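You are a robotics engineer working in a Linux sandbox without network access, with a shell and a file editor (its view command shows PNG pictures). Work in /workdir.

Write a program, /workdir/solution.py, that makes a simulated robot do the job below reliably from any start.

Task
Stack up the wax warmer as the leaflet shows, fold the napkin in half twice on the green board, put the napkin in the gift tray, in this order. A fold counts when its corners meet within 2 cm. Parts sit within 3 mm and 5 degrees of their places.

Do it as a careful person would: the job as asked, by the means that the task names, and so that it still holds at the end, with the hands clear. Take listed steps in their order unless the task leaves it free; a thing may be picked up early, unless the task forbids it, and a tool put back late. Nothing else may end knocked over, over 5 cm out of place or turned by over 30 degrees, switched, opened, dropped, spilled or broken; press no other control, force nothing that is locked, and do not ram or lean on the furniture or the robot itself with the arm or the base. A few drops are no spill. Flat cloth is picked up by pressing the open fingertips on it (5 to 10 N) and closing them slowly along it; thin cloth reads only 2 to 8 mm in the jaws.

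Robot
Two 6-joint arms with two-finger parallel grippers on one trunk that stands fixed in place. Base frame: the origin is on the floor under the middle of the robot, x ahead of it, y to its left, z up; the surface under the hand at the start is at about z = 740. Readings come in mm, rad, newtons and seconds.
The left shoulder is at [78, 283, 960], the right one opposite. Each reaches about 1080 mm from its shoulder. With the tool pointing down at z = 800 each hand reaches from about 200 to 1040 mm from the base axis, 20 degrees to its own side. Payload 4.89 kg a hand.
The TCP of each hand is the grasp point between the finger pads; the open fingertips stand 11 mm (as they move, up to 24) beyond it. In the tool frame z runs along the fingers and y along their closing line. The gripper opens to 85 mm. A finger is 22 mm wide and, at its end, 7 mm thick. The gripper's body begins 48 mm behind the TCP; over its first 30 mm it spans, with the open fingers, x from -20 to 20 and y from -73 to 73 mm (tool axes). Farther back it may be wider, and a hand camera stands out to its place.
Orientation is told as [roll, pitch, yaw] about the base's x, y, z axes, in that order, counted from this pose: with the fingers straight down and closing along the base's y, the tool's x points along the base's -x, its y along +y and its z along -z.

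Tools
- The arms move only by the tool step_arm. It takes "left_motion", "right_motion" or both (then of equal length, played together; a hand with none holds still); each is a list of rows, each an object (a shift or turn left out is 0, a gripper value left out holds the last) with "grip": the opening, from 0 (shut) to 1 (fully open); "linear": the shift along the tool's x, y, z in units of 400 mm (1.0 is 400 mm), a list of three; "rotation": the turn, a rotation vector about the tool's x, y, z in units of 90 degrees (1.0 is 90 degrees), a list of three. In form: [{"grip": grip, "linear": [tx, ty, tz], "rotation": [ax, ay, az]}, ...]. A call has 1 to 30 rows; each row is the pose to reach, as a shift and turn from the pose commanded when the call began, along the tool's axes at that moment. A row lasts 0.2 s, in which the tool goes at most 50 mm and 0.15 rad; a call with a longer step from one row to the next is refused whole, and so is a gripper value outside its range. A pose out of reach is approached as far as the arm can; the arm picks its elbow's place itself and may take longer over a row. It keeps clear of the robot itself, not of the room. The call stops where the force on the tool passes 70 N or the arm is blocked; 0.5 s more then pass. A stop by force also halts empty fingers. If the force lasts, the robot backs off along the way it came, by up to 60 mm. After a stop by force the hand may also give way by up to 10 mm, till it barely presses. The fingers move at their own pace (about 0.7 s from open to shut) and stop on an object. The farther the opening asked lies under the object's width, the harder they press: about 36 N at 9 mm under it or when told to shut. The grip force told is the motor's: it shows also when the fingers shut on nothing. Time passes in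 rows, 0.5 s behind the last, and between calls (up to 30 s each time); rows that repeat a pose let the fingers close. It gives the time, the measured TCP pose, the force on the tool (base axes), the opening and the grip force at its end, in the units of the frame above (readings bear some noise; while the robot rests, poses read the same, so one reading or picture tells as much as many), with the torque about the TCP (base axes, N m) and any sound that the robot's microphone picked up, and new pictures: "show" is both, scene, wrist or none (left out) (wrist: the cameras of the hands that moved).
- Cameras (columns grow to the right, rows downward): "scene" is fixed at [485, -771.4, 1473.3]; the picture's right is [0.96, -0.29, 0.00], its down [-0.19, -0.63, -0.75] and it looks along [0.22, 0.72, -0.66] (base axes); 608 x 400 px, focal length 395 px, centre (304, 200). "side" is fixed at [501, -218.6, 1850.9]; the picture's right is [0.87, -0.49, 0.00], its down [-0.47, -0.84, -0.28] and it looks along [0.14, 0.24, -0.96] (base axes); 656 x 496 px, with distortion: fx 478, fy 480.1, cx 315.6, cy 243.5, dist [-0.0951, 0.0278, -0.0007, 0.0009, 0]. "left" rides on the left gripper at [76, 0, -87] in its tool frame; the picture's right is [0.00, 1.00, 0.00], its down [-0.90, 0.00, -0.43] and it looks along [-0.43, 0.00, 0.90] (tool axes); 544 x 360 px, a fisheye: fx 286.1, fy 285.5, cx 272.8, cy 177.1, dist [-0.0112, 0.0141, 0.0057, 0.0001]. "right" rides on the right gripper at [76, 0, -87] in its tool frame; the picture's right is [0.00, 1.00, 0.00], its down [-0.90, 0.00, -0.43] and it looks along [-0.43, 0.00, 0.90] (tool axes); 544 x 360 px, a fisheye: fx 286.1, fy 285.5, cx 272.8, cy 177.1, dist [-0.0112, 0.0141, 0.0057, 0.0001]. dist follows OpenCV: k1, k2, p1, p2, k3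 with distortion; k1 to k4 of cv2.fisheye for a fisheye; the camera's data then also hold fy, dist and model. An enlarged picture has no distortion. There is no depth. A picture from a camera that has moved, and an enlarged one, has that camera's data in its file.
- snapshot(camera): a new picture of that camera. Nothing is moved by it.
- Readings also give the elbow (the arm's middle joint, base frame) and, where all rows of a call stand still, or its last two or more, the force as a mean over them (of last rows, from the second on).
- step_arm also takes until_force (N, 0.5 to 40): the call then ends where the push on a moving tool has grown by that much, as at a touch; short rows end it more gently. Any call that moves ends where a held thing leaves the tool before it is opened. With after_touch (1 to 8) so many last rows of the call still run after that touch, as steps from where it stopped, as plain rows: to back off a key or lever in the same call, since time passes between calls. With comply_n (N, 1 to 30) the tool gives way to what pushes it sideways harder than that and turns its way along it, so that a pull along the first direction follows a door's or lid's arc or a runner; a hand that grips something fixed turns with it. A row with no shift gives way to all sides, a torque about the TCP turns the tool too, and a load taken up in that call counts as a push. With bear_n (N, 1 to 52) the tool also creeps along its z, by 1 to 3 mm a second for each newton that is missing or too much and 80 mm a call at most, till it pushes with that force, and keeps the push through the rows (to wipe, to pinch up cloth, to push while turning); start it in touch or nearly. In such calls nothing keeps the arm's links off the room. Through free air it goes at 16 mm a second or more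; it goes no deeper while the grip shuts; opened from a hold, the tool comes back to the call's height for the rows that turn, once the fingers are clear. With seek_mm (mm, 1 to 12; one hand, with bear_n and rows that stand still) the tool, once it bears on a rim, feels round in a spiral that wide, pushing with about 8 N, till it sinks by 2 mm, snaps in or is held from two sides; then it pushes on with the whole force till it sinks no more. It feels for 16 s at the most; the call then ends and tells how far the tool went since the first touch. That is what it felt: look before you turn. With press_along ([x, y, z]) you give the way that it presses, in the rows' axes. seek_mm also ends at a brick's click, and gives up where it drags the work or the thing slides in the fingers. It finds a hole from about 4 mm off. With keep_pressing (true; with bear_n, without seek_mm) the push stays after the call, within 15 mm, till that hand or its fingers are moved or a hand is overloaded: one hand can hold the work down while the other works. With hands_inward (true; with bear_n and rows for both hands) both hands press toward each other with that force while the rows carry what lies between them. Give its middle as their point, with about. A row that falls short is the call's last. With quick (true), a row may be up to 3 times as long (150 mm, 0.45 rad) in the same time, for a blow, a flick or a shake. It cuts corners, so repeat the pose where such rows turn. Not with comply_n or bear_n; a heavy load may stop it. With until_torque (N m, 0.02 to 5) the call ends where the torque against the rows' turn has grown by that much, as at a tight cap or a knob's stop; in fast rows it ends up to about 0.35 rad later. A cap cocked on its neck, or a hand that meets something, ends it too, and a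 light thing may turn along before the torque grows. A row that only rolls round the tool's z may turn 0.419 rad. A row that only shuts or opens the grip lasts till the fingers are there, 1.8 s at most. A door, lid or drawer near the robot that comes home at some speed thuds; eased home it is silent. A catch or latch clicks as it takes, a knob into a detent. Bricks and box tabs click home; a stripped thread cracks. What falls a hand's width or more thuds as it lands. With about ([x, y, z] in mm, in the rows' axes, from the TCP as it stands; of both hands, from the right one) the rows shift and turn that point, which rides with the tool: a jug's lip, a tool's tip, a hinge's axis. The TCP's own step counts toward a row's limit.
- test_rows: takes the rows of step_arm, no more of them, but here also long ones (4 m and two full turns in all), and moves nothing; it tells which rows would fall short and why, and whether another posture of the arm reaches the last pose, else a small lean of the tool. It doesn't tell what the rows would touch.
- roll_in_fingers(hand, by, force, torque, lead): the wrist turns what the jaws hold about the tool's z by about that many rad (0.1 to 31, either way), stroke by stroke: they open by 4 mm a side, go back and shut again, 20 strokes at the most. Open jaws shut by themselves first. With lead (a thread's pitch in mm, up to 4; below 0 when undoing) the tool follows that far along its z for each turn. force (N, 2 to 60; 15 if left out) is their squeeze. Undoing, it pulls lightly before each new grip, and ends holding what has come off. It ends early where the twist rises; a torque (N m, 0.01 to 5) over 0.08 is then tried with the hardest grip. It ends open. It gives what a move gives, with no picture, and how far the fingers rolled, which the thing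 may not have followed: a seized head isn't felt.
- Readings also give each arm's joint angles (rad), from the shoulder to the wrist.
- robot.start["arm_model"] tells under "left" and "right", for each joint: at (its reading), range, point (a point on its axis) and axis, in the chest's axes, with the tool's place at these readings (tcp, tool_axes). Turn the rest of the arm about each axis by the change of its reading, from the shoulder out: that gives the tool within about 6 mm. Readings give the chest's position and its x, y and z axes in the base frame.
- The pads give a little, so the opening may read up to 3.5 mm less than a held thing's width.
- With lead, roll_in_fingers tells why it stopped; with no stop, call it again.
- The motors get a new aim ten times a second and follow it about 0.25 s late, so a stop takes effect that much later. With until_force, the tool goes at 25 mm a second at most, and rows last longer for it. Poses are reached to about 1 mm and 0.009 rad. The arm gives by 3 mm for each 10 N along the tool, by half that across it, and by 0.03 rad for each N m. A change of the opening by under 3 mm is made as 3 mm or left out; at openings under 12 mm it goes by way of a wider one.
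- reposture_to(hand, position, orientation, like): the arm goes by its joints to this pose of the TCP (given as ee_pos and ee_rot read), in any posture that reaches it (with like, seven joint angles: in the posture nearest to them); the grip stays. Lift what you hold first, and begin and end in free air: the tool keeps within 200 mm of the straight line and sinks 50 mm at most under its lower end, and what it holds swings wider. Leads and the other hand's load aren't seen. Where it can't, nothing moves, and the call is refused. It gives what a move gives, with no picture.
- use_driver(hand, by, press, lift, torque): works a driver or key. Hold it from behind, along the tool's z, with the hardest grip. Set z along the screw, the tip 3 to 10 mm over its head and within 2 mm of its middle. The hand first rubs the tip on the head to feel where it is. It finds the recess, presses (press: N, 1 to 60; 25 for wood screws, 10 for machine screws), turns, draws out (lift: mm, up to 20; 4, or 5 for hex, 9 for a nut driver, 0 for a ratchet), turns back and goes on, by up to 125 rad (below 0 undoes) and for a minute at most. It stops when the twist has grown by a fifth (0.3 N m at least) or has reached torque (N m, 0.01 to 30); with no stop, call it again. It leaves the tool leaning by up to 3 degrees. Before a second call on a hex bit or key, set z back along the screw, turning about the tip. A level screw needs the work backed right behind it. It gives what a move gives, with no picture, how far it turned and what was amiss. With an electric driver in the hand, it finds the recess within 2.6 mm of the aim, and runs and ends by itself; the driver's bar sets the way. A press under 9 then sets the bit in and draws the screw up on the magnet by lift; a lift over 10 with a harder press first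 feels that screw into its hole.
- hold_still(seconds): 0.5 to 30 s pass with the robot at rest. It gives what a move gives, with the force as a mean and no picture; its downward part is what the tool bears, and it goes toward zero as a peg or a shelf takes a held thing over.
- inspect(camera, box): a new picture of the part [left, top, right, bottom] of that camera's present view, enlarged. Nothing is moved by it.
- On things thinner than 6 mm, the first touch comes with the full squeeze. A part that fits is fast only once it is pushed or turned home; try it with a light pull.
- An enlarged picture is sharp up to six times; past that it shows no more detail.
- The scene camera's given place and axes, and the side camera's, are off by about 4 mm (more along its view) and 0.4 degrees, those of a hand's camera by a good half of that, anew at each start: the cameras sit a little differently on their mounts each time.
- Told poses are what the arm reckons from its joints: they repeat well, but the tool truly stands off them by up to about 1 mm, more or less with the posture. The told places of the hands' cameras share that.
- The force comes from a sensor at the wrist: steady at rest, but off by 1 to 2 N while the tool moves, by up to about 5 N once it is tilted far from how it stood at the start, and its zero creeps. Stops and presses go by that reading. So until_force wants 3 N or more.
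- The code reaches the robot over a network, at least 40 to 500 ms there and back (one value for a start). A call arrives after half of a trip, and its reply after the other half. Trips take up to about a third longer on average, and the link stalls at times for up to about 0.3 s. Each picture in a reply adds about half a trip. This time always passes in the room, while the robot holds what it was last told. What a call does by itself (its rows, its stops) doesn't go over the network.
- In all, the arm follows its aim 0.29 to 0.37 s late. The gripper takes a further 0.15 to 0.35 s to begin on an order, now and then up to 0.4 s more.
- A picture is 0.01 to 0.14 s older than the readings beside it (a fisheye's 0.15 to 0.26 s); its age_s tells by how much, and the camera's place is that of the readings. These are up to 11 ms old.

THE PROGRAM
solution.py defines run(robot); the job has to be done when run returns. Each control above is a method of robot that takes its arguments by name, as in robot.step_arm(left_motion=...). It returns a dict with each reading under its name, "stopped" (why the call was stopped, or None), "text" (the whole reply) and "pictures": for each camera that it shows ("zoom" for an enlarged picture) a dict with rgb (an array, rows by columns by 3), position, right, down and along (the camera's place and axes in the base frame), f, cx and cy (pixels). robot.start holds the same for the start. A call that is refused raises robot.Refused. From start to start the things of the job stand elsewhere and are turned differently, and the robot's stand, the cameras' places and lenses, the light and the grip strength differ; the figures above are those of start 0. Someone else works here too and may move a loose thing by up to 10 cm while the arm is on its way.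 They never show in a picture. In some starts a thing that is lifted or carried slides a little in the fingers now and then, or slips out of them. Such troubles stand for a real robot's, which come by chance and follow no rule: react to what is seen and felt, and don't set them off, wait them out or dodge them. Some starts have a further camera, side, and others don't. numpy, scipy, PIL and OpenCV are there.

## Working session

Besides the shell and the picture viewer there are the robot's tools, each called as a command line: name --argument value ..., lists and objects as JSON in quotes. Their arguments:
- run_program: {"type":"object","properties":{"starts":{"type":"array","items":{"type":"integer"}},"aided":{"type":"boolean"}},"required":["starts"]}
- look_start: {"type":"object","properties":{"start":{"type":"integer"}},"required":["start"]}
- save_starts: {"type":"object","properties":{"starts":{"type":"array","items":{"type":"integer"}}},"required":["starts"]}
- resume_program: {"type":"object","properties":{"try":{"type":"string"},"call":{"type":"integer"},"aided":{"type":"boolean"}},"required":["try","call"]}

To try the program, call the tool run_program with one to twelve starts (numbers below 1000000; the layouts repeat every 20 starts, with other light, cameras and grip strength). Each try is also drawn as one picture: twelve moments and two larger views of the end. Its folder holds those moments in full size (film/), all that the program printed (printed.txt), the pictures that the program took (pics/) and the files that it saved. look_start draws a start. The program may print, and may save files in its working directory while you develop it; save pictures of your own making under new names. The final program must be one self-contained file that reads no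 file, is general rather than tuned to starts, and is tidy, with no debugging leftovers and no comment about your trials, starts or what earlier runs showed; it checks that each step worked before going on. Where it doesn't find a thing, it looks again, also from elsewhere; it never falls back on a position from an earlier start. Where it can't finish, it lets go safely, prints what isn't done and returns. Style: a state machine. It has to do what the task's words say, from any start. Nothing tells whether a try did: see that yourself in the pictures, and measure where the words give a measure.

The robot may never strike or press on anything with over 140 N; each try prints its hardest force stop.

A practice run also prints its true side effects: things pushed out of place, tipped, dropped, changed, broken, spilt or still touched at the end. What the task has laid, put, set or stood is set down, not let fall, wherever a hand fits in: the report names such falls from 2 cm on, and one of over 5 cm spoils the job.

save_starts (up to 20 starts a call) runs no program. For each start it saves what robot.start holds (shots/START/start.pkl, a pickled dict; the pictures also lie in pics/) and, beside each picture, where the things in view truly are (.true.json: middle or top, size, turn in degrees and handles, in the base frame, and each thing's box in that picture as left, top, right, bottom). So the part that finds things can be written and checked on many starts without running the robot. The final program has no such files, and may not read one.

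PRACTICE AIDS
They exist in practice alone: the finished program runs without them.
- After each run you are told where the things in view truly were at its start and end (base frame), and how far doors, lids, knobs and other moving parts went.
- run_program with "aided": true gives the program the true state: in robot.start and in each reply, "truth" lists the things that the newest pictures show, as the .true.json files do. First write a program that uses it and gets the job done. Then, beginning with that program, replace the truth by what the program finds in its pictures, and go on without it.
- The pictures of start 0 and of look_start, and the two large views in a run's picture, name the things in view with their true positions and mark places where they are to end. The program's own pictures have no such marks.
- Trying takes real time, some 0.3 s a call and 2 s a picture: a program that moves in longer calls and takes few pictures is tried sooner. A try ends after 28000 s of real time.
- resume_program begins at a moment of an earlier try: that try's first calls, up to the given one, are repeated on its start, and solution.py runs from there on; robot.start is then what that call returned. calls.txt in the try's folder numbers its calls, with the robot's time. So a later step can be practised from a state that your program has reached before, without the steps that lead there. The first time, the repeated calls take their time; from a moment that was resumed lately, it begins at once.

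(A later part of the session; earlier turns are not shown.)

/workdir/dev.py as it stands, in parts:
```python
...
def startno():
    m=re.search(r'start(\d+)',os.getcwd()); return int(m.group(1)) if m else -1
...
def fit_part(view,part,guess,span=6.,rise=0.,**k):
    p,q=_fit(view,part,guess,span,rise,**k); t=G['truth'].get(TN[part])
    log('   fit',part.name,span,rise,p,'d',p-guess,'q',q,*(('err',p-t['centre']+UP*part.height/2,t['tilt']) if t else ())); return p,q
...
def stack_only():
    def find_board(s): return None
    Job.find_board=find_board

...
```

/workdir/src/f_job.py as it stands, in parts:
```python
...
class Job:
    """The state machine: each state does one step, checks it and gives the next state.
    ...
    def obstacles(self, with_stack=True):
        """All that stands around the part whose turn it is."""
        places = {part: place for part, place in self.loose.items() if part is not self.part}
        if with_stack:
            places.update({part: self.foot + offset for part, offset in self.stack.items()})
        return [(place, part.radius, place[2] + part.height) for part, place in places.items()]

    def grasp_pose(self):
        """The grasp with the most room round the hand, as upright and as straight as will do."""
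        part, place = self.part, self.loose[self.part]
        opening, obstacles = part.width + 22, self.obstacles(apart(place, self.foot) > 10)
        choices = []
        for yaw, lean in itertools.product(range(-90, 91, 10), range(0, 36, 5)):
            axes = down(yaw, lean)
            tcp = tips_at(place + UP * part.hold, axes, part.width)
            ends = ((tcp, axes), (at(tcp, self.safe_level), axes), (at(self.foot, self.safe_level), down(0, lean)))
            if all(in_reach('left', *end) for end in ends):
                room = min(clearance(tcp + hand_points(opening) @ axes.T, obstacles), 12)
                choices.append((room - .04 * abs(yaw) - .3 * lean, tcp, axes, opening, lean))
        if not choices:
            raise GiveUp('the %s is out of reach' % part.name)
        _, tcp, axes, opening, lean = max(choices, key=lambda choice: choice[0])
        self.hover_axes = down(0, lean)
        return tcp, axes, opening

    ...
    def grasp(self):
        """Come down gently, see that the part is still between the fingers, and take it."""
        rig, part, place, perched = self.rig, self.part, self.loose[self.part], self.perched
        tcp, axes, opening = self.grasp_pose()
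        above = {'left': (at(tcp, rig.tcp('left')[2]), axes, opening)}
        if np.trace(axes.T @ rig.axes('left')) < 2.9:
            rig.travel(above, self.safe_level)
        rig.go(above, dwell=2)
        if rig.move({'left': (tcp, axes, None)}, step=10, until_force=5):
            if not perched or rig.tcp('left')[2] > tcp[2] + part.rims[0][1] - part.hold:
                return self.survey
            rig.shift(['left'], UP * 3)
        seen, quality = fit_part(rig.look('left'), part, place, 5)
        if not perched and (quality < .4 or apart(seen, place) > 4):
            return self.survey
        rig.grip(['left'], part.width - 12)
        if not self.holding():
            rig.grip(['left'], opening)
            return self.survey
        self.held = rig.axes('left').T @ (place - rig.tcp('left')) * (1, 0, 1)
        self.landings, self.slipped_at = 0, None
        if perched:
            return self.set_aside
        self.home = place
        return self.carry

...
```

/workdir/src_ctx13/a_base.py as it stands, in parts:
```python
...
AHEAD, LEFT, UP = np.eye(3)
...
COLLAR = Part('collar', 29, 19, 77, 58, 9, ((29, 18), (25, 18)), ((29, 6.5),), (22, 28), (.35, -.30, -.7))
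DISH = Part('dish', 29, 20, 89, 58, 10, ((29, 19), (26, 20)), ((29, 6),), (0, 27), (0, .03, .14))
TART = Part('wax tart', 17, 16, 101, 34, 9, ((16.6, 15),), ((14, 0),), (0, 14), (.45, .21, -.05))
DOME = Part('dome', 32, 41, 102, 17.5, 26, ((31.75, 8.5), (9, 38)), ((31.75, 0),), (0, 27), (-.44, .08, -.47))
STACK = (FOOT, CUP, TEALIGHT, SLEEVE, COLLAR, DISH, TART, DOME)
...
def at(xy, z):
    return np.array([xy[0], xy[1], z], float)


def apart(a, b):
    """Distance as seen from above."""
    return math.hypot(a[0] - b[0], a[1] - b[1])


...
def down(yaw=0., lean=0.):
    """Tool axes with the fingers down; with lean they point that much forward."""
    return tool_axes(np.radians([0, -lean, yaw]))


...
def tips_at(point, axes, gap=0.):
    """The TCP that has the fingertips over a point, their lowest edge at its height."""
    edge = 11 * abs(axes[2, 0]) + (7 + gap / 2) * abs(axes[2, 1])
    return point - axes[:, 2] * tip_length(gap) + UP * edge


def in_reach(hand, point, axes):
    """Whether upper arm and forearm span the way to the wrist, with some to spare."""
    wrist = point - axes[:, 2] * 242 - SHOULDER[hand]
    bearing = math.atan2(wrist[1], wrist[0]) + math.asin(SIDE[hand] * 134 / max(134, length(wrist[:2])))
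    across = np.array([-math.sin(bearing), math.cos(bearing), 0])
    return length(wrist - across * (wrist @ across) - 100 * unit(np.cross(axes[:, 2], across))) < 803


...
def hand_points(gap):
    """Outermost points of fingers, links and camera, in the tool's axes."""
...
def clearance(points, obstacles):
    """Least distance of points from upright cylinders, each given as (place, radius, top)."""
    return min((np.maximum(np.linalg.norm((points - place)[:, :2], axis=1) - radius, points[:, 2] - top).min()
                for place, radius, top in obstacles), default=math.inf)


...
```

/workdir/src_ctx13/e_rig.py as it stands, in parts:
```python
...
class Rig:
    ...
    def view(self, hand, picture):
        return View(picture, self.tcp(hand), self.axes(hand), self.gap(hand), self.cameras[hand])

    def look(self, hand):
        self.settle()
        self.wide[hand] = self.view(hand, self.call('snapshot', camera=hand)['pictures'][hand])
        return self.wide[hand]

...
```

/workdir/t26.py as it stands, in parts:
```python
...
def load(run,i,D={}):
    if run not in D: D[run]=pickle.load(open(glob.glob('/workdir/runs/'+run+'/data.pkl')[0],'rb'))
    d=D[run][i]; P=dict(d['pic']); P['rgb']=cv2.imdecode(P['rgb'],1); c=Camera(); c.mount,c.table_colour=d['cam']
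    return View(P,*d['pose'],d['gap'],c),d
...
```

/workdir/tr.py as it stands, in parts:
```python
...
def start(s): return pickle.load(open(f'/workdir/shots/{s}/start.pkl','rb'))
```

```bash
cd /workdir && ls runs/113_start2011/pics | grep png | sed -n 25,75p | tr '\n' ' '; sed -n 125,260p runs/113_start2011/calls.txt | cut -c1-150; cat dev.py
```

```text
096_zoom.png 102_zoom.png 107_left.png 113_zoom.png 122_zoom.png 128_zoom.png 133_left.png 138_zoom.png 147_zoom.png 152_zoom.png 157_left.png 165_left.png 168_left.png 171_left.png 174_left.png 178_left.png 181_left.png 185_left.png 188_left.png 191_left.png 194_left.png 199_zoom.png 203_left.png 208_left.png 211_left.png 214_left.png 217_left.png 221_left.png 224_left.png 227_left.png 231_left.png 234_left.png 237_left.png 241_zoom.png 246_left.png 250_left.png 253_left.png 256_left.png 260_left.png 263_left.png 266_left.png 269_left.png 273_left.png 276_left.png 279_left.png 283_zoom.png 288_left.png 292_left.png 295_left.png 298_left.png 301_left.png 125 209.6 s hold_still
126 209.7 s inspect
127 211.4 s step_arm
128 215.1 s step_arm
129 216.2 s hold_still
130 216.4 s snapshot
131 218.8 s step_arm
132 221.5 s step_arm
133 223.6 s step_arm
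134 224.9 s step_arm
135 227.5 s step_arm
136 228.7 s hold_still
137 228.9 s snapshot
138 230.5 s step_arm
139 231.7 s hold_still
140 231.8 s snapshot
141 233.6 s step_arm
142 234.7 s hold_still
143 234.9 s snapshot
144 236.9 s step_arm
145 238.1 s hold_still
146 238.2 s snapshot
147 240.0 s step_arm
148 241.2 s hold_still
149 241.3 s snapshot
150 243.3 s step_arm
151 244.4 s hold_still
152 244.6 s snapshot
153 253.1 s step_arm
154 254.3 s hold_still
155 254.4 s snapshot
156 255.8 s step_arm
157 257.0 s hold_still
158 257.1 s snapshot
159 258.7 s step_arm
160 259.9 s hold_still
161 260.0 s snapshot
162 261.6 s step_arm
163 262.8 s hold_still
164 262.9 s snapshot
165 267.9 s step_arm
166 269.5 s step_arm
167 270.6 s hold_still
168 270.7 s inspect
169 272.5 s step_arm
170 276.2 s step_arm
171 277.3 s hold_still
172 277.4 s snapshot
173 279.5 s step_arm
174 282.9 s step_arm
175 284.0 s hold_still
176 284.1 s snapshot
177 286.6 s step_arm
178 287.7 s hold_still
179 287.9 s snapshot
180 289.7 s step_arm
181 290.8 s hold_still
182 291.0 s snapshot
183 293.0 s step_arm
184 294.1 s hold_still
185 294.2 s snapshot
186 296.9 s step_arm
187 298.0 s hold_still
188 298.2 s snapshot
189 300.0 s step_arm
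190 301.1 s hold_still
191 301.2 s snapshot
192 310.5 s step_arm
193 311.6 s hold_still
194 311.8 s snapshot
195 313.2 s step_arm
196 314.4 s hold_still
197 314.5 s snapshot
198 316.8 s step_arm
199 317.9 s hold_still
200 318.0 s snapshot
201 319.6 s step_arm
202 320.8 s hold_still
203 320.9 s snapshot
204 325.5 s step_arm
205 327.0 s step_arm
206 328.2 s hold_still
207 328.3 s inspect
208 330.0 s step_arm
209 333.8 s step_arm
210 334.9 s hold_still
211 335.1 s snapshot
212 337.1 s step_arm
213 339.6 s step_arm
214 340.8 s hold_still
215 340.9 s snapshot
216 343.4 s step_arm
217 344.5 s hold_still
218 344.6 s snapshot
219 346.6 s step_arm
220 347.7 s hold_still
221 347.9 s snapshot
222 350.7 s step_arm
223 351.9 s hold_still
224 352.0 s snapshot
225 354.4 s step_arm
226 355.6 s hold_still
227 355.8 s snapshot
228 357.5 s step_arm
229 358.7 s hold_still
230 358.8 s snapshot
231 367.3 s step_arm
232 368.4 s hold_still
233 368.6 s snapshot
234 370.0 s step_arm
235 371.1 s hold_still
236 371.3 s snapshot
237 373.5 s step_arm
238 374.6 s hold_still
239 374.8 s snapshot
240 377.2 s step_arm
241 378.4 s hold_still
242 378.5 s snapshot
243 383.6 s step_arm
244 385.1 s step_arm
245 386.2 s hold_still
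246 386.4 s inspect
247 388.8 s step_arm
248 392.5 s step_arm
249 393.7 s hold_still
250 393.8 s snapshot
251 395.8 s step_arm
252 398.1 s step_arm
253 399.3 s hold_still
254 399.4 s snapshot
255 401.1 s step_arm
256 402.2 s hold_still
257 402.3 s snapshot
258 404.1 s step_arm
259 405.3 s hold_still
260 405.4 s snapshot
# dev harness: logging and recording around the program
import os,re,pickle,time,traceback
_lf=open('log.txt','w')
def _f(x):
    if isinstance(x,np.ndarray): return '('+','.join('%.1f'%v for v in x.ravel())+')'
    if isinstance(x,(float,np.floating)): return '%.2f'%x
    return str(x)
def log(*a): print(*map(_f,a),file=_lf,flush=True)
def startno():
    m=re.search(r'start(\d+)',os.getcwd()); return int(m.group(1)) if m else -1
TN={FOOT:'warmer foot',CUP:'tealight cup',TEALIGHT:'tealight',SLEEVE:'warmer sleeve',COLLAR:'copper collar',DISH:'melting dish',TART:'wax tart',DOME:'pierced dome'}
G=dict(truth={},state='',D=[],calls=0,job=None,order=None)
_call=Rig.call
def _c(s,tool,**k):
    r=_call(s,tool,**k); G['calls']+=1
    for t in r.get('truth',[]):
        if 'top' in t or 'top' not in G['truth'].get(t['name'],{}): G['truth'][t['name']]=t
    if r.get('stopped') and 'as much as' not in r['stopped'] and not G['state'].startswith('turn'): log('   STOP',r['stopped'][:150])
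    return r
Rig.call=_c
_follow=Rig.follow
def _fo(s,ways,**k):
    r=_follow(s,ways,**k)
    if r and 'short of its' in r: log('   SHORT',*[x for h in ways for x in (h,s.tcp(h),ways[h][-1][0])])
    return r
Rig.follow=_fo
_view=Rig.view
def _v(s,hand,pic):
    P=dict(pic); P['rgb']=cv2.imencode('.png',P['rgb'])[1]; c=s.cameras[hand]
    G['D'].append(dict(tag=G['state'],pic=P,pose=(s.tcp(hand),s.axes(hand)),gap=s.gap(hand),cam=(c.mount,c.table_colour),truth=dict(G['truth']),hand=hand))
    return _view(s,hand,pic)
Rig.view=_v
_fit=fit_part
def fit_part(view,part,guess,span=6.,rise=0.,**k):
    p,q=_fit(view,part,guess,span,rise,**k); t=G['truth'].get(TN[part])
    log('   fit',part.name,span,rise,p,'d',p-guess,'q',q,*(('err',p-t['centre']+UP*part.height/2,t['tilt']) if t else ())); return p,q
_ps=part_scores
def part_scores(views,part,grid,step):
    s=_ps(views,part,grid,step); G['sc'].setdefault(part,[]).append((s.copy(),grid)); return s
_fp=find_parts
def find_parts(views,wanted,*a,**k):
    G['sc']={}; r=_fp(views,wanted,*a,**k); out=[]
    for p in wanted:
        s,grid=map(np.array,zip(*G['sc'][p])); far=np.linalg.norm((grid-r[p])[...,:2],axis=-1)>14 if p in r else 1
        out+=[p.name,r[p].astype(int).tolist() if p in r else None,'%.2f/%.2f'%((s*~far).max() if p in r else 0,(s*far).max())]
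    log('   found',*out); return r
_sm=solve_mount
def solve_mount(v,f):
    r=_sm(v,f); log('   mount',r[0][:3],np.degrees(r[0][3:]),r[1],r[2]); return r
_ol=FlatMap.outline
def _o(s,*k,**kw):
    r=_ol(s,*k,**kw); log('   outline',*k,*((r.centre,r.size,r.yaw) if r else ('none',))); return r
FlatMap.outline=_o
def rel(tag):
    t=G['truth'].get('napkin')
    if not t: return
    C=np.array(t['own_corners'],float)
    if G['order'] is None:
        fi=sorted(np.argsort(C[:,0])[2:],key=lambda i:-C[i,1]); ni=sorted(np.argsort(C[:,0])[:2],key=lambda i:-C[i,1]); G['order']=[fi[0],ni[0],fi[1],ni[1]]
    C=(C[G['order']]@np.eye(3))[:,:2]; D=np.linalg.norm(C[:,None]-C[None],axis=2); I=lambda v:str(tuple(int(round(x)) for x in v)).replace(' ','')
    if D.max()<100: log('REL',tag,*[I(c-C[0]) for c in C[1:]],'max',int(round(D.max())),'@%d'%C[0,1])
    elif D[0,1]<100: log('F1',I(C[1]-C[0]),I(C[3]-C[2]))
_pinch=Job.pinch
def _p(s,spots,*a,**k):
    r=_pinch(s,spots,*a,**k); log('GAP',*([s.rig.gap(h) for h in spots] if r else ['fail'])); return r
Job.pinch=_p
Job.facing=-90
if hasattr(Job,'scoop'):
    _scoop=Job.scoop
    def _sc(s):
        r=_scoop(s); log('GAP',s.rig.gap('right'))
        if G['truth']: s.rig.call('snapshot',camera='right'); rel('x')
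        return r
    Job.scoop=_sc
def _wrap(name):
    f=getattr(Job,name)
    def g(s):
        G['job']=s; part=STACK[len(s.stack)].name if len(s.stack)<len(STACK) else ''
        G['state']=(name+' '+part).strip(); log(G['state'],'#%d'%s.attempt,'t%.0f'%s.rig.readings['clock'],'c%d'%G['calls'])
        if name in SAVE_AT: pickle.dump(dict(job={k:v for k,v in s.__dict__.items() if k in('board','napkin','spread','table','foot','done','smoothed','facing')},tray=s.tray and s.tray.points,cams={h:c.__dict__ for h,c in s.rig.cameras.items()},order=G['order']),open('state%d.pkl'%G['calls'],'wb'))
        if name=='lower': log('   held',s.held,'at',s.held_place()-s.over_stack())
        r=f(s)
        if name=='lower' : log('   LAND',part,s.seated,s.landings,G.get('high'))
        if name=='check' and len(s.stack)>1: p=list(s.stack)[-1]; log('   ON',p.name,s.stack[p],*([np.subtract(G['truth'][TN[p]]['centre'],G['truth'][TN[FOOT]]['centre']),G['truth'][TN[p]]['tilt']] if G['truth'] else []))
        if name in('see_napkin','check_tray'): rel(name[:3])
        return r
    g.__name__=name; setattr(Job,name,g)
_hold=Job.holding
def _h(s):
    if s.held is not None: G['high']=round(s.held_place()[2]-s.table-s.part.seat,1)
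    r=_hold(s)
    if not r: log('   NOT HOLDING',s.rig.gap('left'),s.rig.tcp('left'),'home',s.home,'foot',s.foot,'t',s.rig.readings['clock'],{k:G['truth'].get(TN[s.part],{}).get(k) for k in('centre','tilt')})
    return r
Job.holding=_h
SAVE_AT=('see_napkin','check_tray')
for _n in 'find_foot calibrate survey find_fallen set_aside aim grasp carry align lower check find_board find_tray see_napkin first_fold smooth_strip second_fold smooth_on_board turn_to_tray even_corner to_tray check_tray'.split():
    if hasattr(Job,_n): _wrap(_n)
_run=run
def run(robot):
    try: _run(robot)
    except Exception: log('Error',traceback.format_exc()); raise
    finally:
        log('END',G['job'] and G['job'].done,G['job'] and G['job'].rig.readings['clock'],'cpu',time.process_time()); pickle.dump(G['D'],open('data.pkl','wb'))
def cloth_only():
    def survey(s):
        s.stack=dict.fromkeys(STACK,np.zeros(3)); s.done.append(STEPS[0]); return s.find_board
    Job.survey=survey
def stack_only():
    def find_board(s): return None
    Job.find_board=find_board

def resume(path,first='see_napkin'):
    S=pickle.load(open(path,'rb')); _init=Job.__init__
    def init(s,robot):
        _init(s,robot); s.__dict__.update(S['job']); s.stack=dict.fromkeys(STACK,np.zeros(3))
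        s.tray=Outline(S['tray']); G['order']=S['order']; G['calls']=1000
        for h,c in S['cams'].items(): s.rig.cameras[h].__dict__.update(c)
    Job.__init__=lambda s,r:(init(s,r),setattr(s,'smoothed',s.smoothed if isinstance(s.smoothed,set) else set()))[0]
    def find_foot(s): return getattr(s,first)
    Job.find_foot=find_foot
```

```bash
cd /workdir && python3 -c "
import cv2,numpy as np
P='runs/113_start2011/pics/'
ims=[cv2.imread(P+n+'.png') for n in ('199_zoom','203_left','241_zoom','246_left')]
ims=[cv2.resize(i,(int(i.shape[1]*480/i.shape[0]),480)) for i in ims]
r1=np.hstack(ims[:2]);r2=np.hstack(ims[2:]);w=max(r1.shape[1],r2.shape[1])
f=lambda r:np.pad(r,((0,0),(0,w-r.shape[1]),(0,0)))
cv2.imwrite('view/q.png',np.vstack([f(r1),f(r2)]))
"; cat runs/113_start2011/pics/203_left.json; cat runs/113_start2011/pics/246_left.json
```

```text
{"position": [730.3, 264.9, 854.2], "right": [0.0009, 1.0, -0.0017], "down": [0.9043, -0.0001, 0.4269], "along": [0.4269, -0.0019, -0.9043], "f": 286.1, "cx": 272.8, "cy": 177.1, "fy": 285.5, "dist": [-0.0112, 0.0141, 0.0057, 0.0001], "model": "fisheye", "age_s": 0.216}{"position": [730.4, 264.1, 854.0], "right": [-0.0058, 1.0, 0.0019], "down": [0.9028, 0.0044, 0.43], "along": [0.43, 0.0041, -0.9028], "f": 286.1, "cx": 272.8, "cy": 177.1, "fy": 285.5, "dist": [-0.0112, 0.0141, 0.0057, 0.0001], "model": "fisheye", "age_s": 0.211}
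```

View /workdir/view/q.png

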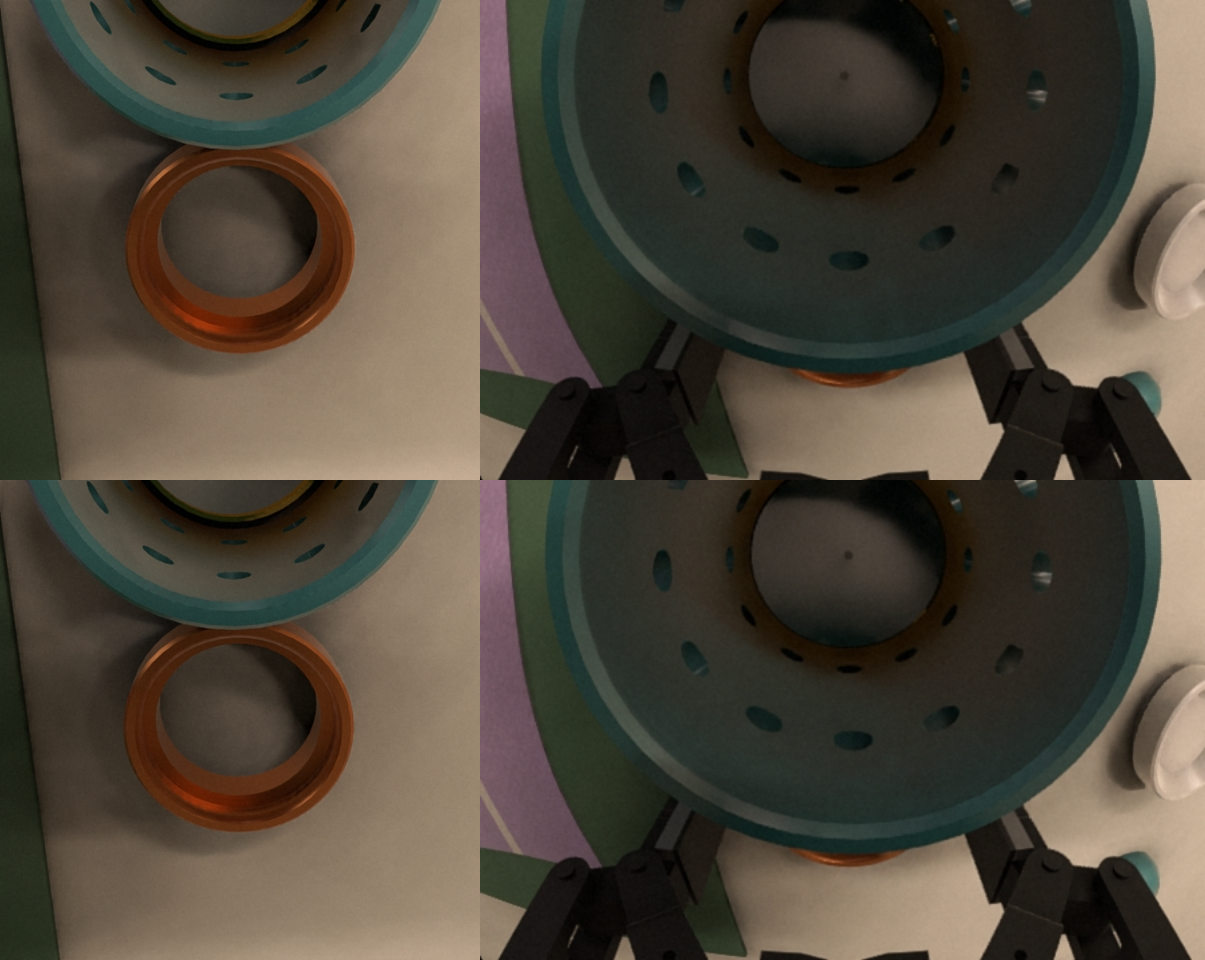

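```bash
cd /workdir && cat > t31.py <<'E'
import glob
exec(''.join(open(f).read() for f in sorted(glob.glob('/workdir/src/*.py'))))
foot=np.array([733,267,740.])
EYE=np.array([76,0,-87.])
for n,part in enumerate(STACK):
    if n<2: continue
    obs=[(foot+UP*p.seat,p.radius,740+p.seat+p.height) for p in STACK[:n]]
    for leans in (range(0,36,5),range(-20,36,5)):
        out=[]
        for a in range(0,181,22):
            place=foot+(46+part.radius+1)*np.array([np.cos(np.radians(a)),np.sin(np.radians(a)),0])
            ch=[]
            for yaw,lean in itertools.product(range(-90,91,10),leans):
                axes=down(yaw,lean); tcp=tips_at(place+UP*part.hold,axes,part.width)
                ends=((tcp,axes),(at(tcp,935),axes),(at(foot,935),down(0,lean)))
                if all(in_reach('left',*e) for e in ends):
                    room=min(clearance(tcp+hand_points(part.width+22)@axes.T,obs),12)
                    ch.append((room-.04*abs(yaw)-.3*abs(lean),room,yaw,lean,tcp,axes))
            _,room,yaw,lean,tcp,axes=max(ch,key=lambda c:c[0])
            spot=at(tcp,740+part.rims[0][1]+85)
            aimroom=clearance(spot+hand_points(85)@axes.T,obs)
            s1=clearance(np.linspace(spot+axes@EYE,place+UP*part.height,30),obs); s2=clearance(np.linspace(tcp+axes@EYE,place+UP*part.height,30),obs)
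            out.append('%3d,%3d r%2d a%2d s%2d/%2d'%(yaw,lean,room,min(aimroom,99),s1,s2))
        print(part.name[:6].ljust(6),' | '.join(out))
E
python3 t31.py
```

```text
tealig   0,  0 r12 a71 s17/17 |  20,  0 r12 a71 s17/17 |  40,  0 r12 a71 s17/17 |  60,  0 r12 a71 s17/17 |  80,  0 r12 a71 s17/17 | -70,  0 r12 a71 s20/20 | -40,  0 r12 a71 s19/19 | -20,  0 r12 a71 s20/20 |   0,  0 r12 a71 s19/19
tealig   0,  0 r12 a71 s17/17 |  20,  0 r12 a71 s17/17 |  40,  0 r12 a71 s17/17 |  60,  0 r12 a71 s17/17 |  80,  0 r12 a71 s17/17 | -70,  0 r12 a71 s20/20 | -40,  0 r12 a71 s19/19 | -20,  0 r12 a71 s20/20 |   0,  0 r12 a71 s19/19
sleeve   0,  0 r12 a98 s48/41 |   0,  0 r12 a98 s48/42 |   0,  0 r12 a98 s49/45 |  10,  0 r12 a98 s50/47 | -30,  0 r12 a98 s50/50 | -10,  0 r12 a98 s50/50 |   0,  0 r12 a98 s50/50 |   0,  0 r12 a98 s50/50 |   0,  0 r12 a98 s50/50
sleeve   0,  0 r12 a98 s48/41 |   0,  0 r12 a98 s48/42 |   0,  0 r12 a98 s49/45 |  10,  0 r12 a98 s50/47 | -30,  0 r12 a98 s50/50 | -10,  0 r12 a98 s50/50 |   0,  0 r12 a98 s50/50 |   0,  0 r12 a98 s50/50 |   0,  0 r12 a98 s50/50
collar   0,  0 r10 a48 s12/-1 |   0,  0 r10 a32 s17/ 4 |  20,  0 r10 a30 s17/ 5 |  40,  0 r10 a29 s17/ 6 | -70,  0 r12 a32 s29/29 | -50,  0 r12 a33 s30/30 | -30,  0 r12 a35 s30/30 |   0,  0 r11 a29 s30/30 |   0,  0 r12 a45 s29/29
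collar   0, -5 r12 a49 s17/ 3 |   0, -5 r12 a32 s20/ 8 |  20, -5 r12 a31 s20/ 9 |  40, -5 r12 a29 s20/10 | -70,  0 r12 a32 s29/29 | -50,  0 r12 a33 s30/30 | -30,  0 r12 a35 s30/30 |   0,  0 r11 a29 s30/30 |   0,  0 r12 a45 s29/29
dish     0,  0 r 0 a48 s10/-6 |   0,  0 r 0 a32 s13/ 1 |  10,  0 r 0 a23 s18/13 | -90,  0 r12 a30 s30/30 | -70,  0 r12 a32 s29/29 | -50,  0 r12 a33 s30/30 | -30,  0 r12 a35 s30/30 |   0,  0 r11 a29 s30/30 |   0,  0 r12 a45 s29/29
dish     0,-10 r12 a50 s18/ 6 |   0,-10 r12 a33 s21/10 |  30,-10 r12 a39 s19/ 7 | -90,  0 r12 a30 s30/30 | -70,  0 r12 a32 s29/29 | -50,  0 r12 a33 s30/30 | -30,  0 r12 a35 s30/30 |   0,  0 r11 a29 s30/30 |   0,  0 r12 a45 s29/29
wax ta -50,  0 r-7 a 1 s13/11 | -30,  0 r-7 a 0 s13/12 | -10,  0 r-7 a-2 s13/12 | -90,  0 r 1 a21 s18/18 | -90,  0 r12 a37 s18/18 | -70,  0 r12 a38 s18/18 | -50,  0 r12 a37 s18/18 | -30,  0 r11 a36 s18/18 |   0,  0 r11 a36 s17/17
wax ta   0,-20 r11 a42 s15/ 8 |  20,-20 r11 a41 s15/ 8 |  40,-20 r11 a40 s15/ 8 |  60,-20 r11 a38 s15/ 8 | -90,  0 r12 a37 s18/18 | -70,  0 r12 a38 s18/18 | -50,  0 r12 a37 s18/18 | -30,  0 r11 a36 s18/18 |   0,  0 r11 a36 s17/17
dome   -40,  0 r 6 a19 s23/21 | -20,  0 r 6 a17 s24/23 |   0,  0 r 6 a15 s26/25 | -90,  0 r12 a32 s33/33 | -60,  0 r11 a26 s33/33 | -40,  0 r12 a28 s33/33 | -20,  0 r12 a30 s33/33 |   0,  0 r12 a31 s33/33 |   0,  0 r12 a34 s32/32
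dome     0,-10 r11 a48 s19/11 |   0,-10 r11 a36 s21/14 |   0,-10 r11 a19 s30/26 | -90,  0 r12 a32 s33/33 | -60,  0 r11 a26 s33/33 | -40,  0 r12 a28 s33/33 | -20,  0 r12 a30 s33/33 |   0,  0 r12 a31 s33/33 |   0,  0 r12 a34 s32/32
```

```bash
cd /workdir && python3 - <<'E'
import re
p='src/f_job.py'; s=open(p).read()
s=s.replace("range(-90, 91, 10), range(0, 36, 5)):","range(-90, 91, 10), range(-20, 36, 5)):")
s=s.replace("room - .04 * abs(yaw) - .3 * lean,","room - .04 * abs(yaw) - .3 * abs(lean),")
s=s.replace("""        seen, quality = fit_part(rig.look('left'), part, place, 5)
        if not perched and (quality < .4 or apart(seen, place) > 4):
            return self.survey
""","""        view = rig.look('left')
        seen, quality = fit_part(view, part, place, 5)
        hidden = clearance(np.linspace(view.eye, place + UP * part.height, 30), self.obstacles()) < part.radius / 2
        if not (perched or hidden or self.attempt > 3) and (quality < .4 or apart(seen, place) > 4):
            return self.survey
""")
s=s.replace('"""Come down gently, see that the part is still between the fingers, and take it."""','"""Come down gently, see that the part is still between the fingers unless it is hidden there, and take it."""')
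open(p,'w').write(s)
E
grep -n "hidden" src/f_job.py; python3 -c "
import pickle,glob
s=pickle.load(open(glob.glob('shots/*/start.pkl')[0],'rb'))
print([j['range'] for j in s['arm_model']['left']['joints']] if 'joints' in s['arm_model']['left'] else s['arm_model']['left'])"
cat > solution.py <<'E'
import glob,sys
exec(''.join(open(f).read() for f in sorted(glob.glob('/workdir/src/*.py'))))
exec(open('/workdir/dev.py').read())
if startno()==2014:
    stack_only()
    _gp=Job.grasp_pose
    def gp(s):
        lean={TART:-20,DISH:-10,DOME:-10,COLLAR:-5}.get(s.part)
        if lean is None: return _gp(s)
        axes=down(0,lean); s.hover_axes=axes
        return tips_at(s.loose[s.part]+UP*s.part.hold,axes,s.part.width),axes,s.part.width+22
    Job.grasp_pose=gp
if startno()==2011: stack_only()
E
```

```text
183:        """Come down gently, see that the part is still between the fingers unless it is hidden there, and take it."""
196:        hidden = clearance(np.linspace(view.eye, place + UP * part.height, 30), self.obstacles()) < part.radius / 2
197:        if not (perched or hidden or self.attempt > 3) and (quality < .4 or apart(seen, place) > 4):
{'at': [-0.48189, -0.20228, 0.0, 1.98531, 1.78408, 1.5708, -0.48206], 'range': [[-2.96706, 2.96706], [-1.65806, 1.95477], [0.0, 0.0], [0.03491, 2.86234], [-1.15192, 4.76475], [-2.96706, 2.96706], [-3.05433, 3.05433]], 'point': [[60.0, 420.0, 0.0], [124.0, 297.7, 0.0], [124.0, 297.7, 0.0], [-12.4, 374.2, 416.3], [327.2, 551.8, 333.7], [386.0, 439.3, 333.7], [474.7, 485.7, 233.8]], 'axis': [[0.0, 0.0, -1.0], [-0.4634, 0.8861, 0.0], [0.0, 0.0, 0.0], [-0.4634, 0.8861, 0.0], [0.4634, -0.8861, 0.0], [0.8861, 0.4634, 0.0009], [-0.0008, -0.0004, 1.0]], 'slides': [False, False, False, False, False, False, False], 'tcp': [474.8, 485.7, 91.8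], 'tool_axes': [[-1.0, 0.0003, -0.0008], [0.0003, 1.0, 0.0004], [0.0008, 0.0004, -1.0]]}
```

run_program --starts '[2011,2014,2010]' --aided true

```text
start 2011: the program ran to its end; ended at 371 s after 233 calls; force stops 0; side effects: none; picture: runs/114_start2011/film.png
truly, at the start (base frame, mm): warmer foot middle [735.0, 266.0, 750.0], turned 47.0 degrees; tealight cup middle [675.0, 430.0, 749.0], turned -20.0 degrees; tealight middle [937.0, 512.0, 756.0], turned 103.0 degrees; warmer sleeve middle [665.0, 515.0, 775.0], turned -119.0 degrees; copper collar middle [874.0, 277.0, 749.0], turned 70.0 degrees; melting dish middle [787.0, 411.0, 750.0], turned -56.0 degrees; wax tart middle [609.0, 394.0, 748.0], turned 169.0 degrees; pierced dome middle [900.0, 426.0, 760.0], turned -139.0 degrees; napkin middle [732.0, 6.0, 744.0], its own corners [[588.0, 154.0, 745.0], [584.0, -128.0, 745.0], [868.0, -137.0, 745.0], [871.0, 145.0, 745.0]], 100% lying open; green board top [760.0, 30.0, 744.0], turned -90.0 degrees; gift tray top [743.0, -293.0, 745.0], turned -94.0 degrees; gift tray middle [743.0, -293.0, 751.0], turned -94.0 degrees
truly, at the end (base frame, mm): warmer foot middle [735.0, 266.0, 750.0], turned 47.0 degrees; tealight cup middle [735.0, 266.0, 758.0], turned 19.0 degrees; tealight middle [735.0, 266.0, 769.0], turned 103.0 degrees; warmer sleeve middle [734.0, 266.0, 789.0], turned -119.0 degrees; copper collar middle [734.0, 266.0, 826.0], turned 70.0 degrees; melting dish middle [735.0, 267.0, 839.0], turned -46.0 degrees; wax tart middle [735.0, 267.0, 849.0], turned 169.0 degrees; pierced dome middle [735.0, 267.0, 863.0], turned -139.0 degrees; napkin middle [732.0, 6.0, 744.0], its own corners [[588.0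, 154.0, 745.0], [584.0, -128.0, 745.0], [868.0, -137.0, 745.0], [871.0, 145.0, 745.0]], 100% lying open; green board top [760.0, 30.0, 744.0], turned -90.0 degrees; gift tray top [743.0, -293.0, 745.0], turned -94.0 degrees; gift tray middle [743.0, -293.0, 751.0], turned -94.0 degrees
Done: stack the wax warmer
NOT DONE: fold the napkin twice
NOT DONE: put the napkin in the gift tray

start 2014: the program ran to its end; ended at 371 s after 247 calls; force stops 0; side effects: none; picture: runs/114_start2014/film.png
truly, at the start (base frame, mm): warmer foot middle [737.0, 162.0, 750.0], turned 81.0 degrees; tealight cup middle [613.0, 452.0, 749.0], turned 75.0 degrees; tealight middle [766.0, 309.0, 756.0], turned 24.0 degrees; warmer sleeve middle [699.0, 422.0, 775.0], turned 98.0 degrees; copper collar middle [596.0, 174.0, 749.0], turned -145.0 degrees; melting dish middle [835.0, 428.0, 750.0], turned 110.0 degrees; wax tart middle [662.0, 325.0, 748.0], turned -92.0 degrees; pierced dome middle [852.0, 287.0, 760.0], turned -63.0 degrees; napkin middle [694.0, -66.0, 744.0], its own corners [[545.0, 76.0, 745.0], [551.0, -205.0, 745.0], [835.0, -203.0, 745.0], [828.0, 78.0, 745.0]], 100% lying open; green board top [710.0, -70.0, 744.0], turned -90.0 degrees; gift tray top [761.0, -380.0, 745.0], turned -94.0 degrees; gift tray middle [761.0, -380.0, 751.0], turned -94.0 degrees; wax tablet middle [705.0, 670.0, 789.0], turned -82.0 degrees; folded class t-shirt middle [752.0, 677.0, 771.0], turned -89.0 degrees; warmer leaflet middle [1059.0, 266.0, 873.0], turned -96.0 degrees; folded class t-shirt middle [744.0, 669.0, 750.0], turned -91.0 degrees
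truly, at the end (base frame, mm): warmer foot middle [738.0, 161.0, 750.0], turned 81.0 degrees; tealight cup middle [738.0, 162.0, 758.0], turned 75.0 degrees; tealight middle [737.0, 161.0, 769.0], turned 24.0 degrees; warmer sleeve middle [738.0, 161.0, 789.0], turned 98.0 degrees; copper collar middle [738.0, 161.0, 826.0], turned -145.0 degrees; melting dish middle [738.0, 161.0, 839.0], turned 110.0 degrees; wax tart middle [737.0, 160.0, 849.0], turned -95.0 degrees; pierced dome middle [738.0, 161.0, 863.0], turned -63.0 degrees; napkin middle [694.0, -66.0, 744.0], its own corners [[545.0, 76.0, 745.0], [551.0, -205.0, 745.0], [835.0, -203.0, 745.0], [828.0, 78.0, 745.0]], 100% lying open; green board top [710.0, -70.0, 744.0], turned -90.0 degrees; gift tray top [761.0, -380.0, 745.0], turned -94.0 degrees; wax tablet middle [705.0, 670.0, 789.0], turned -82.0 degrees; gift tray middle [761.0, -380.0, 751.0], turned -94.0 degrees; folded class t-shirt middle [752.0, 677.0, 771.0], turned -89.0 degrees; folded class t-shirt middle [744.0, 669.0, 750.0], turned -91.0 degrees
Done: stack the wax warmer
NOT DONE: fold the napkin twice
NOT DONE: put the napkin in the gift tray

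start 2010: the program ran to its end; ended at 610 s after 360 calls; force stops 0; side effects: none; picture: runs/114_start2010/film.png
truly, at the start (base frame, mm): warmer foot middle [633.0, 242.0, 750.0], turned 112.0 degrees; tealight cup middle [524.0, 439.0, 749.0], turned -129.0 degrees; tealight middle [470.0, 275.0, 756.0], turned 38.0 degrees; warmer sleeve middle [775.0, 291.0, 775.0], turned -74.0 degrees; copper collar middle [683.0, 357.0, 749.0], turned -85.0 degrees; melting dish middle [802.0, 190.0, 750.0], turned 80.0 degrees; wax tart middle [647.0, 528.0, 748.0], turned 32.0 degrees; pierced dome middle [782.0, 395.0, 760.0], turned -149.0 degrees; napkin middle [598.0, -9.0, 744.0], its own corners [[453.0, 138.0, 745.0], [451.0, -144.0, 745.0], [735.0, -151.0, 745.0], [736.0, 131.0, 745.0]], 100% lying open; green board top [610.0, -20.0, 744.0], turned -90.0 degrees; gift tray top [586.0, -322.0, 745.0], turned -87.0 degrees; warmer leaflet middle [963.0, 255.0, 873.0], turned -91.0 degrees; gift tray middle [586.0, -322.0, 751.0], turned -87.0 degrees; wax tablet middle [605.0, 720.0, 789.0], turned -82.0 degrees
truly, at the end (base frame, mm): warmer foot middle [634.0, 242.0, 750.0], turned 112.0 degrees; tealight cup middle [634.0, 242.0, 758.0], turned -129.0 degrees; tealight middle [634.0, 243.0, 769.0], turned 38.0 degrees; warmer sleeve middle [634.0, 242.0, 789.0], turned -75.0 degrees; copper collar middle [634.0, 242.0, 826.0], turned -84.0 degrees; melting dish middle [634.0, 242.0, 839.0], turned 80.0 degrees; wax tart middle [635.0, 241.0, 849.0], turned 33.0 degrees; pierced dome middle [634.0, 241.0, 863.0], turned -149.0 degrees; napkin middle [590.0, -322.0, 748.0], its own corners [[521.0, -249.0, 748.0], [523.0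, -255.0, 746.0], [531.0, -251.0, 747.0], [530.0, -249.0, 748.0]], 27% lying open; green board top [610.0, -20.0, 744.0], turned -90.0 degrees; gift tray top [587.0, -322.0, 745.0], turned -87.0 degrees; gift tray middle [587.0, -322.0, 751.0], turned -87.0 degrees; wax tablet middle [605.0, 720.0, 789.0], turned -82.0 degrees; folded class t-shirt middle [652.0, 727.0, 771.0], turned -89.0 degrees; folded class t-shirt middle [644.0, 719.0, 750.0], turned -91.0 degrees
Done: stack the wax warmer
Done: fold the napkin twice
Done: put the napkin in the gift tray
```

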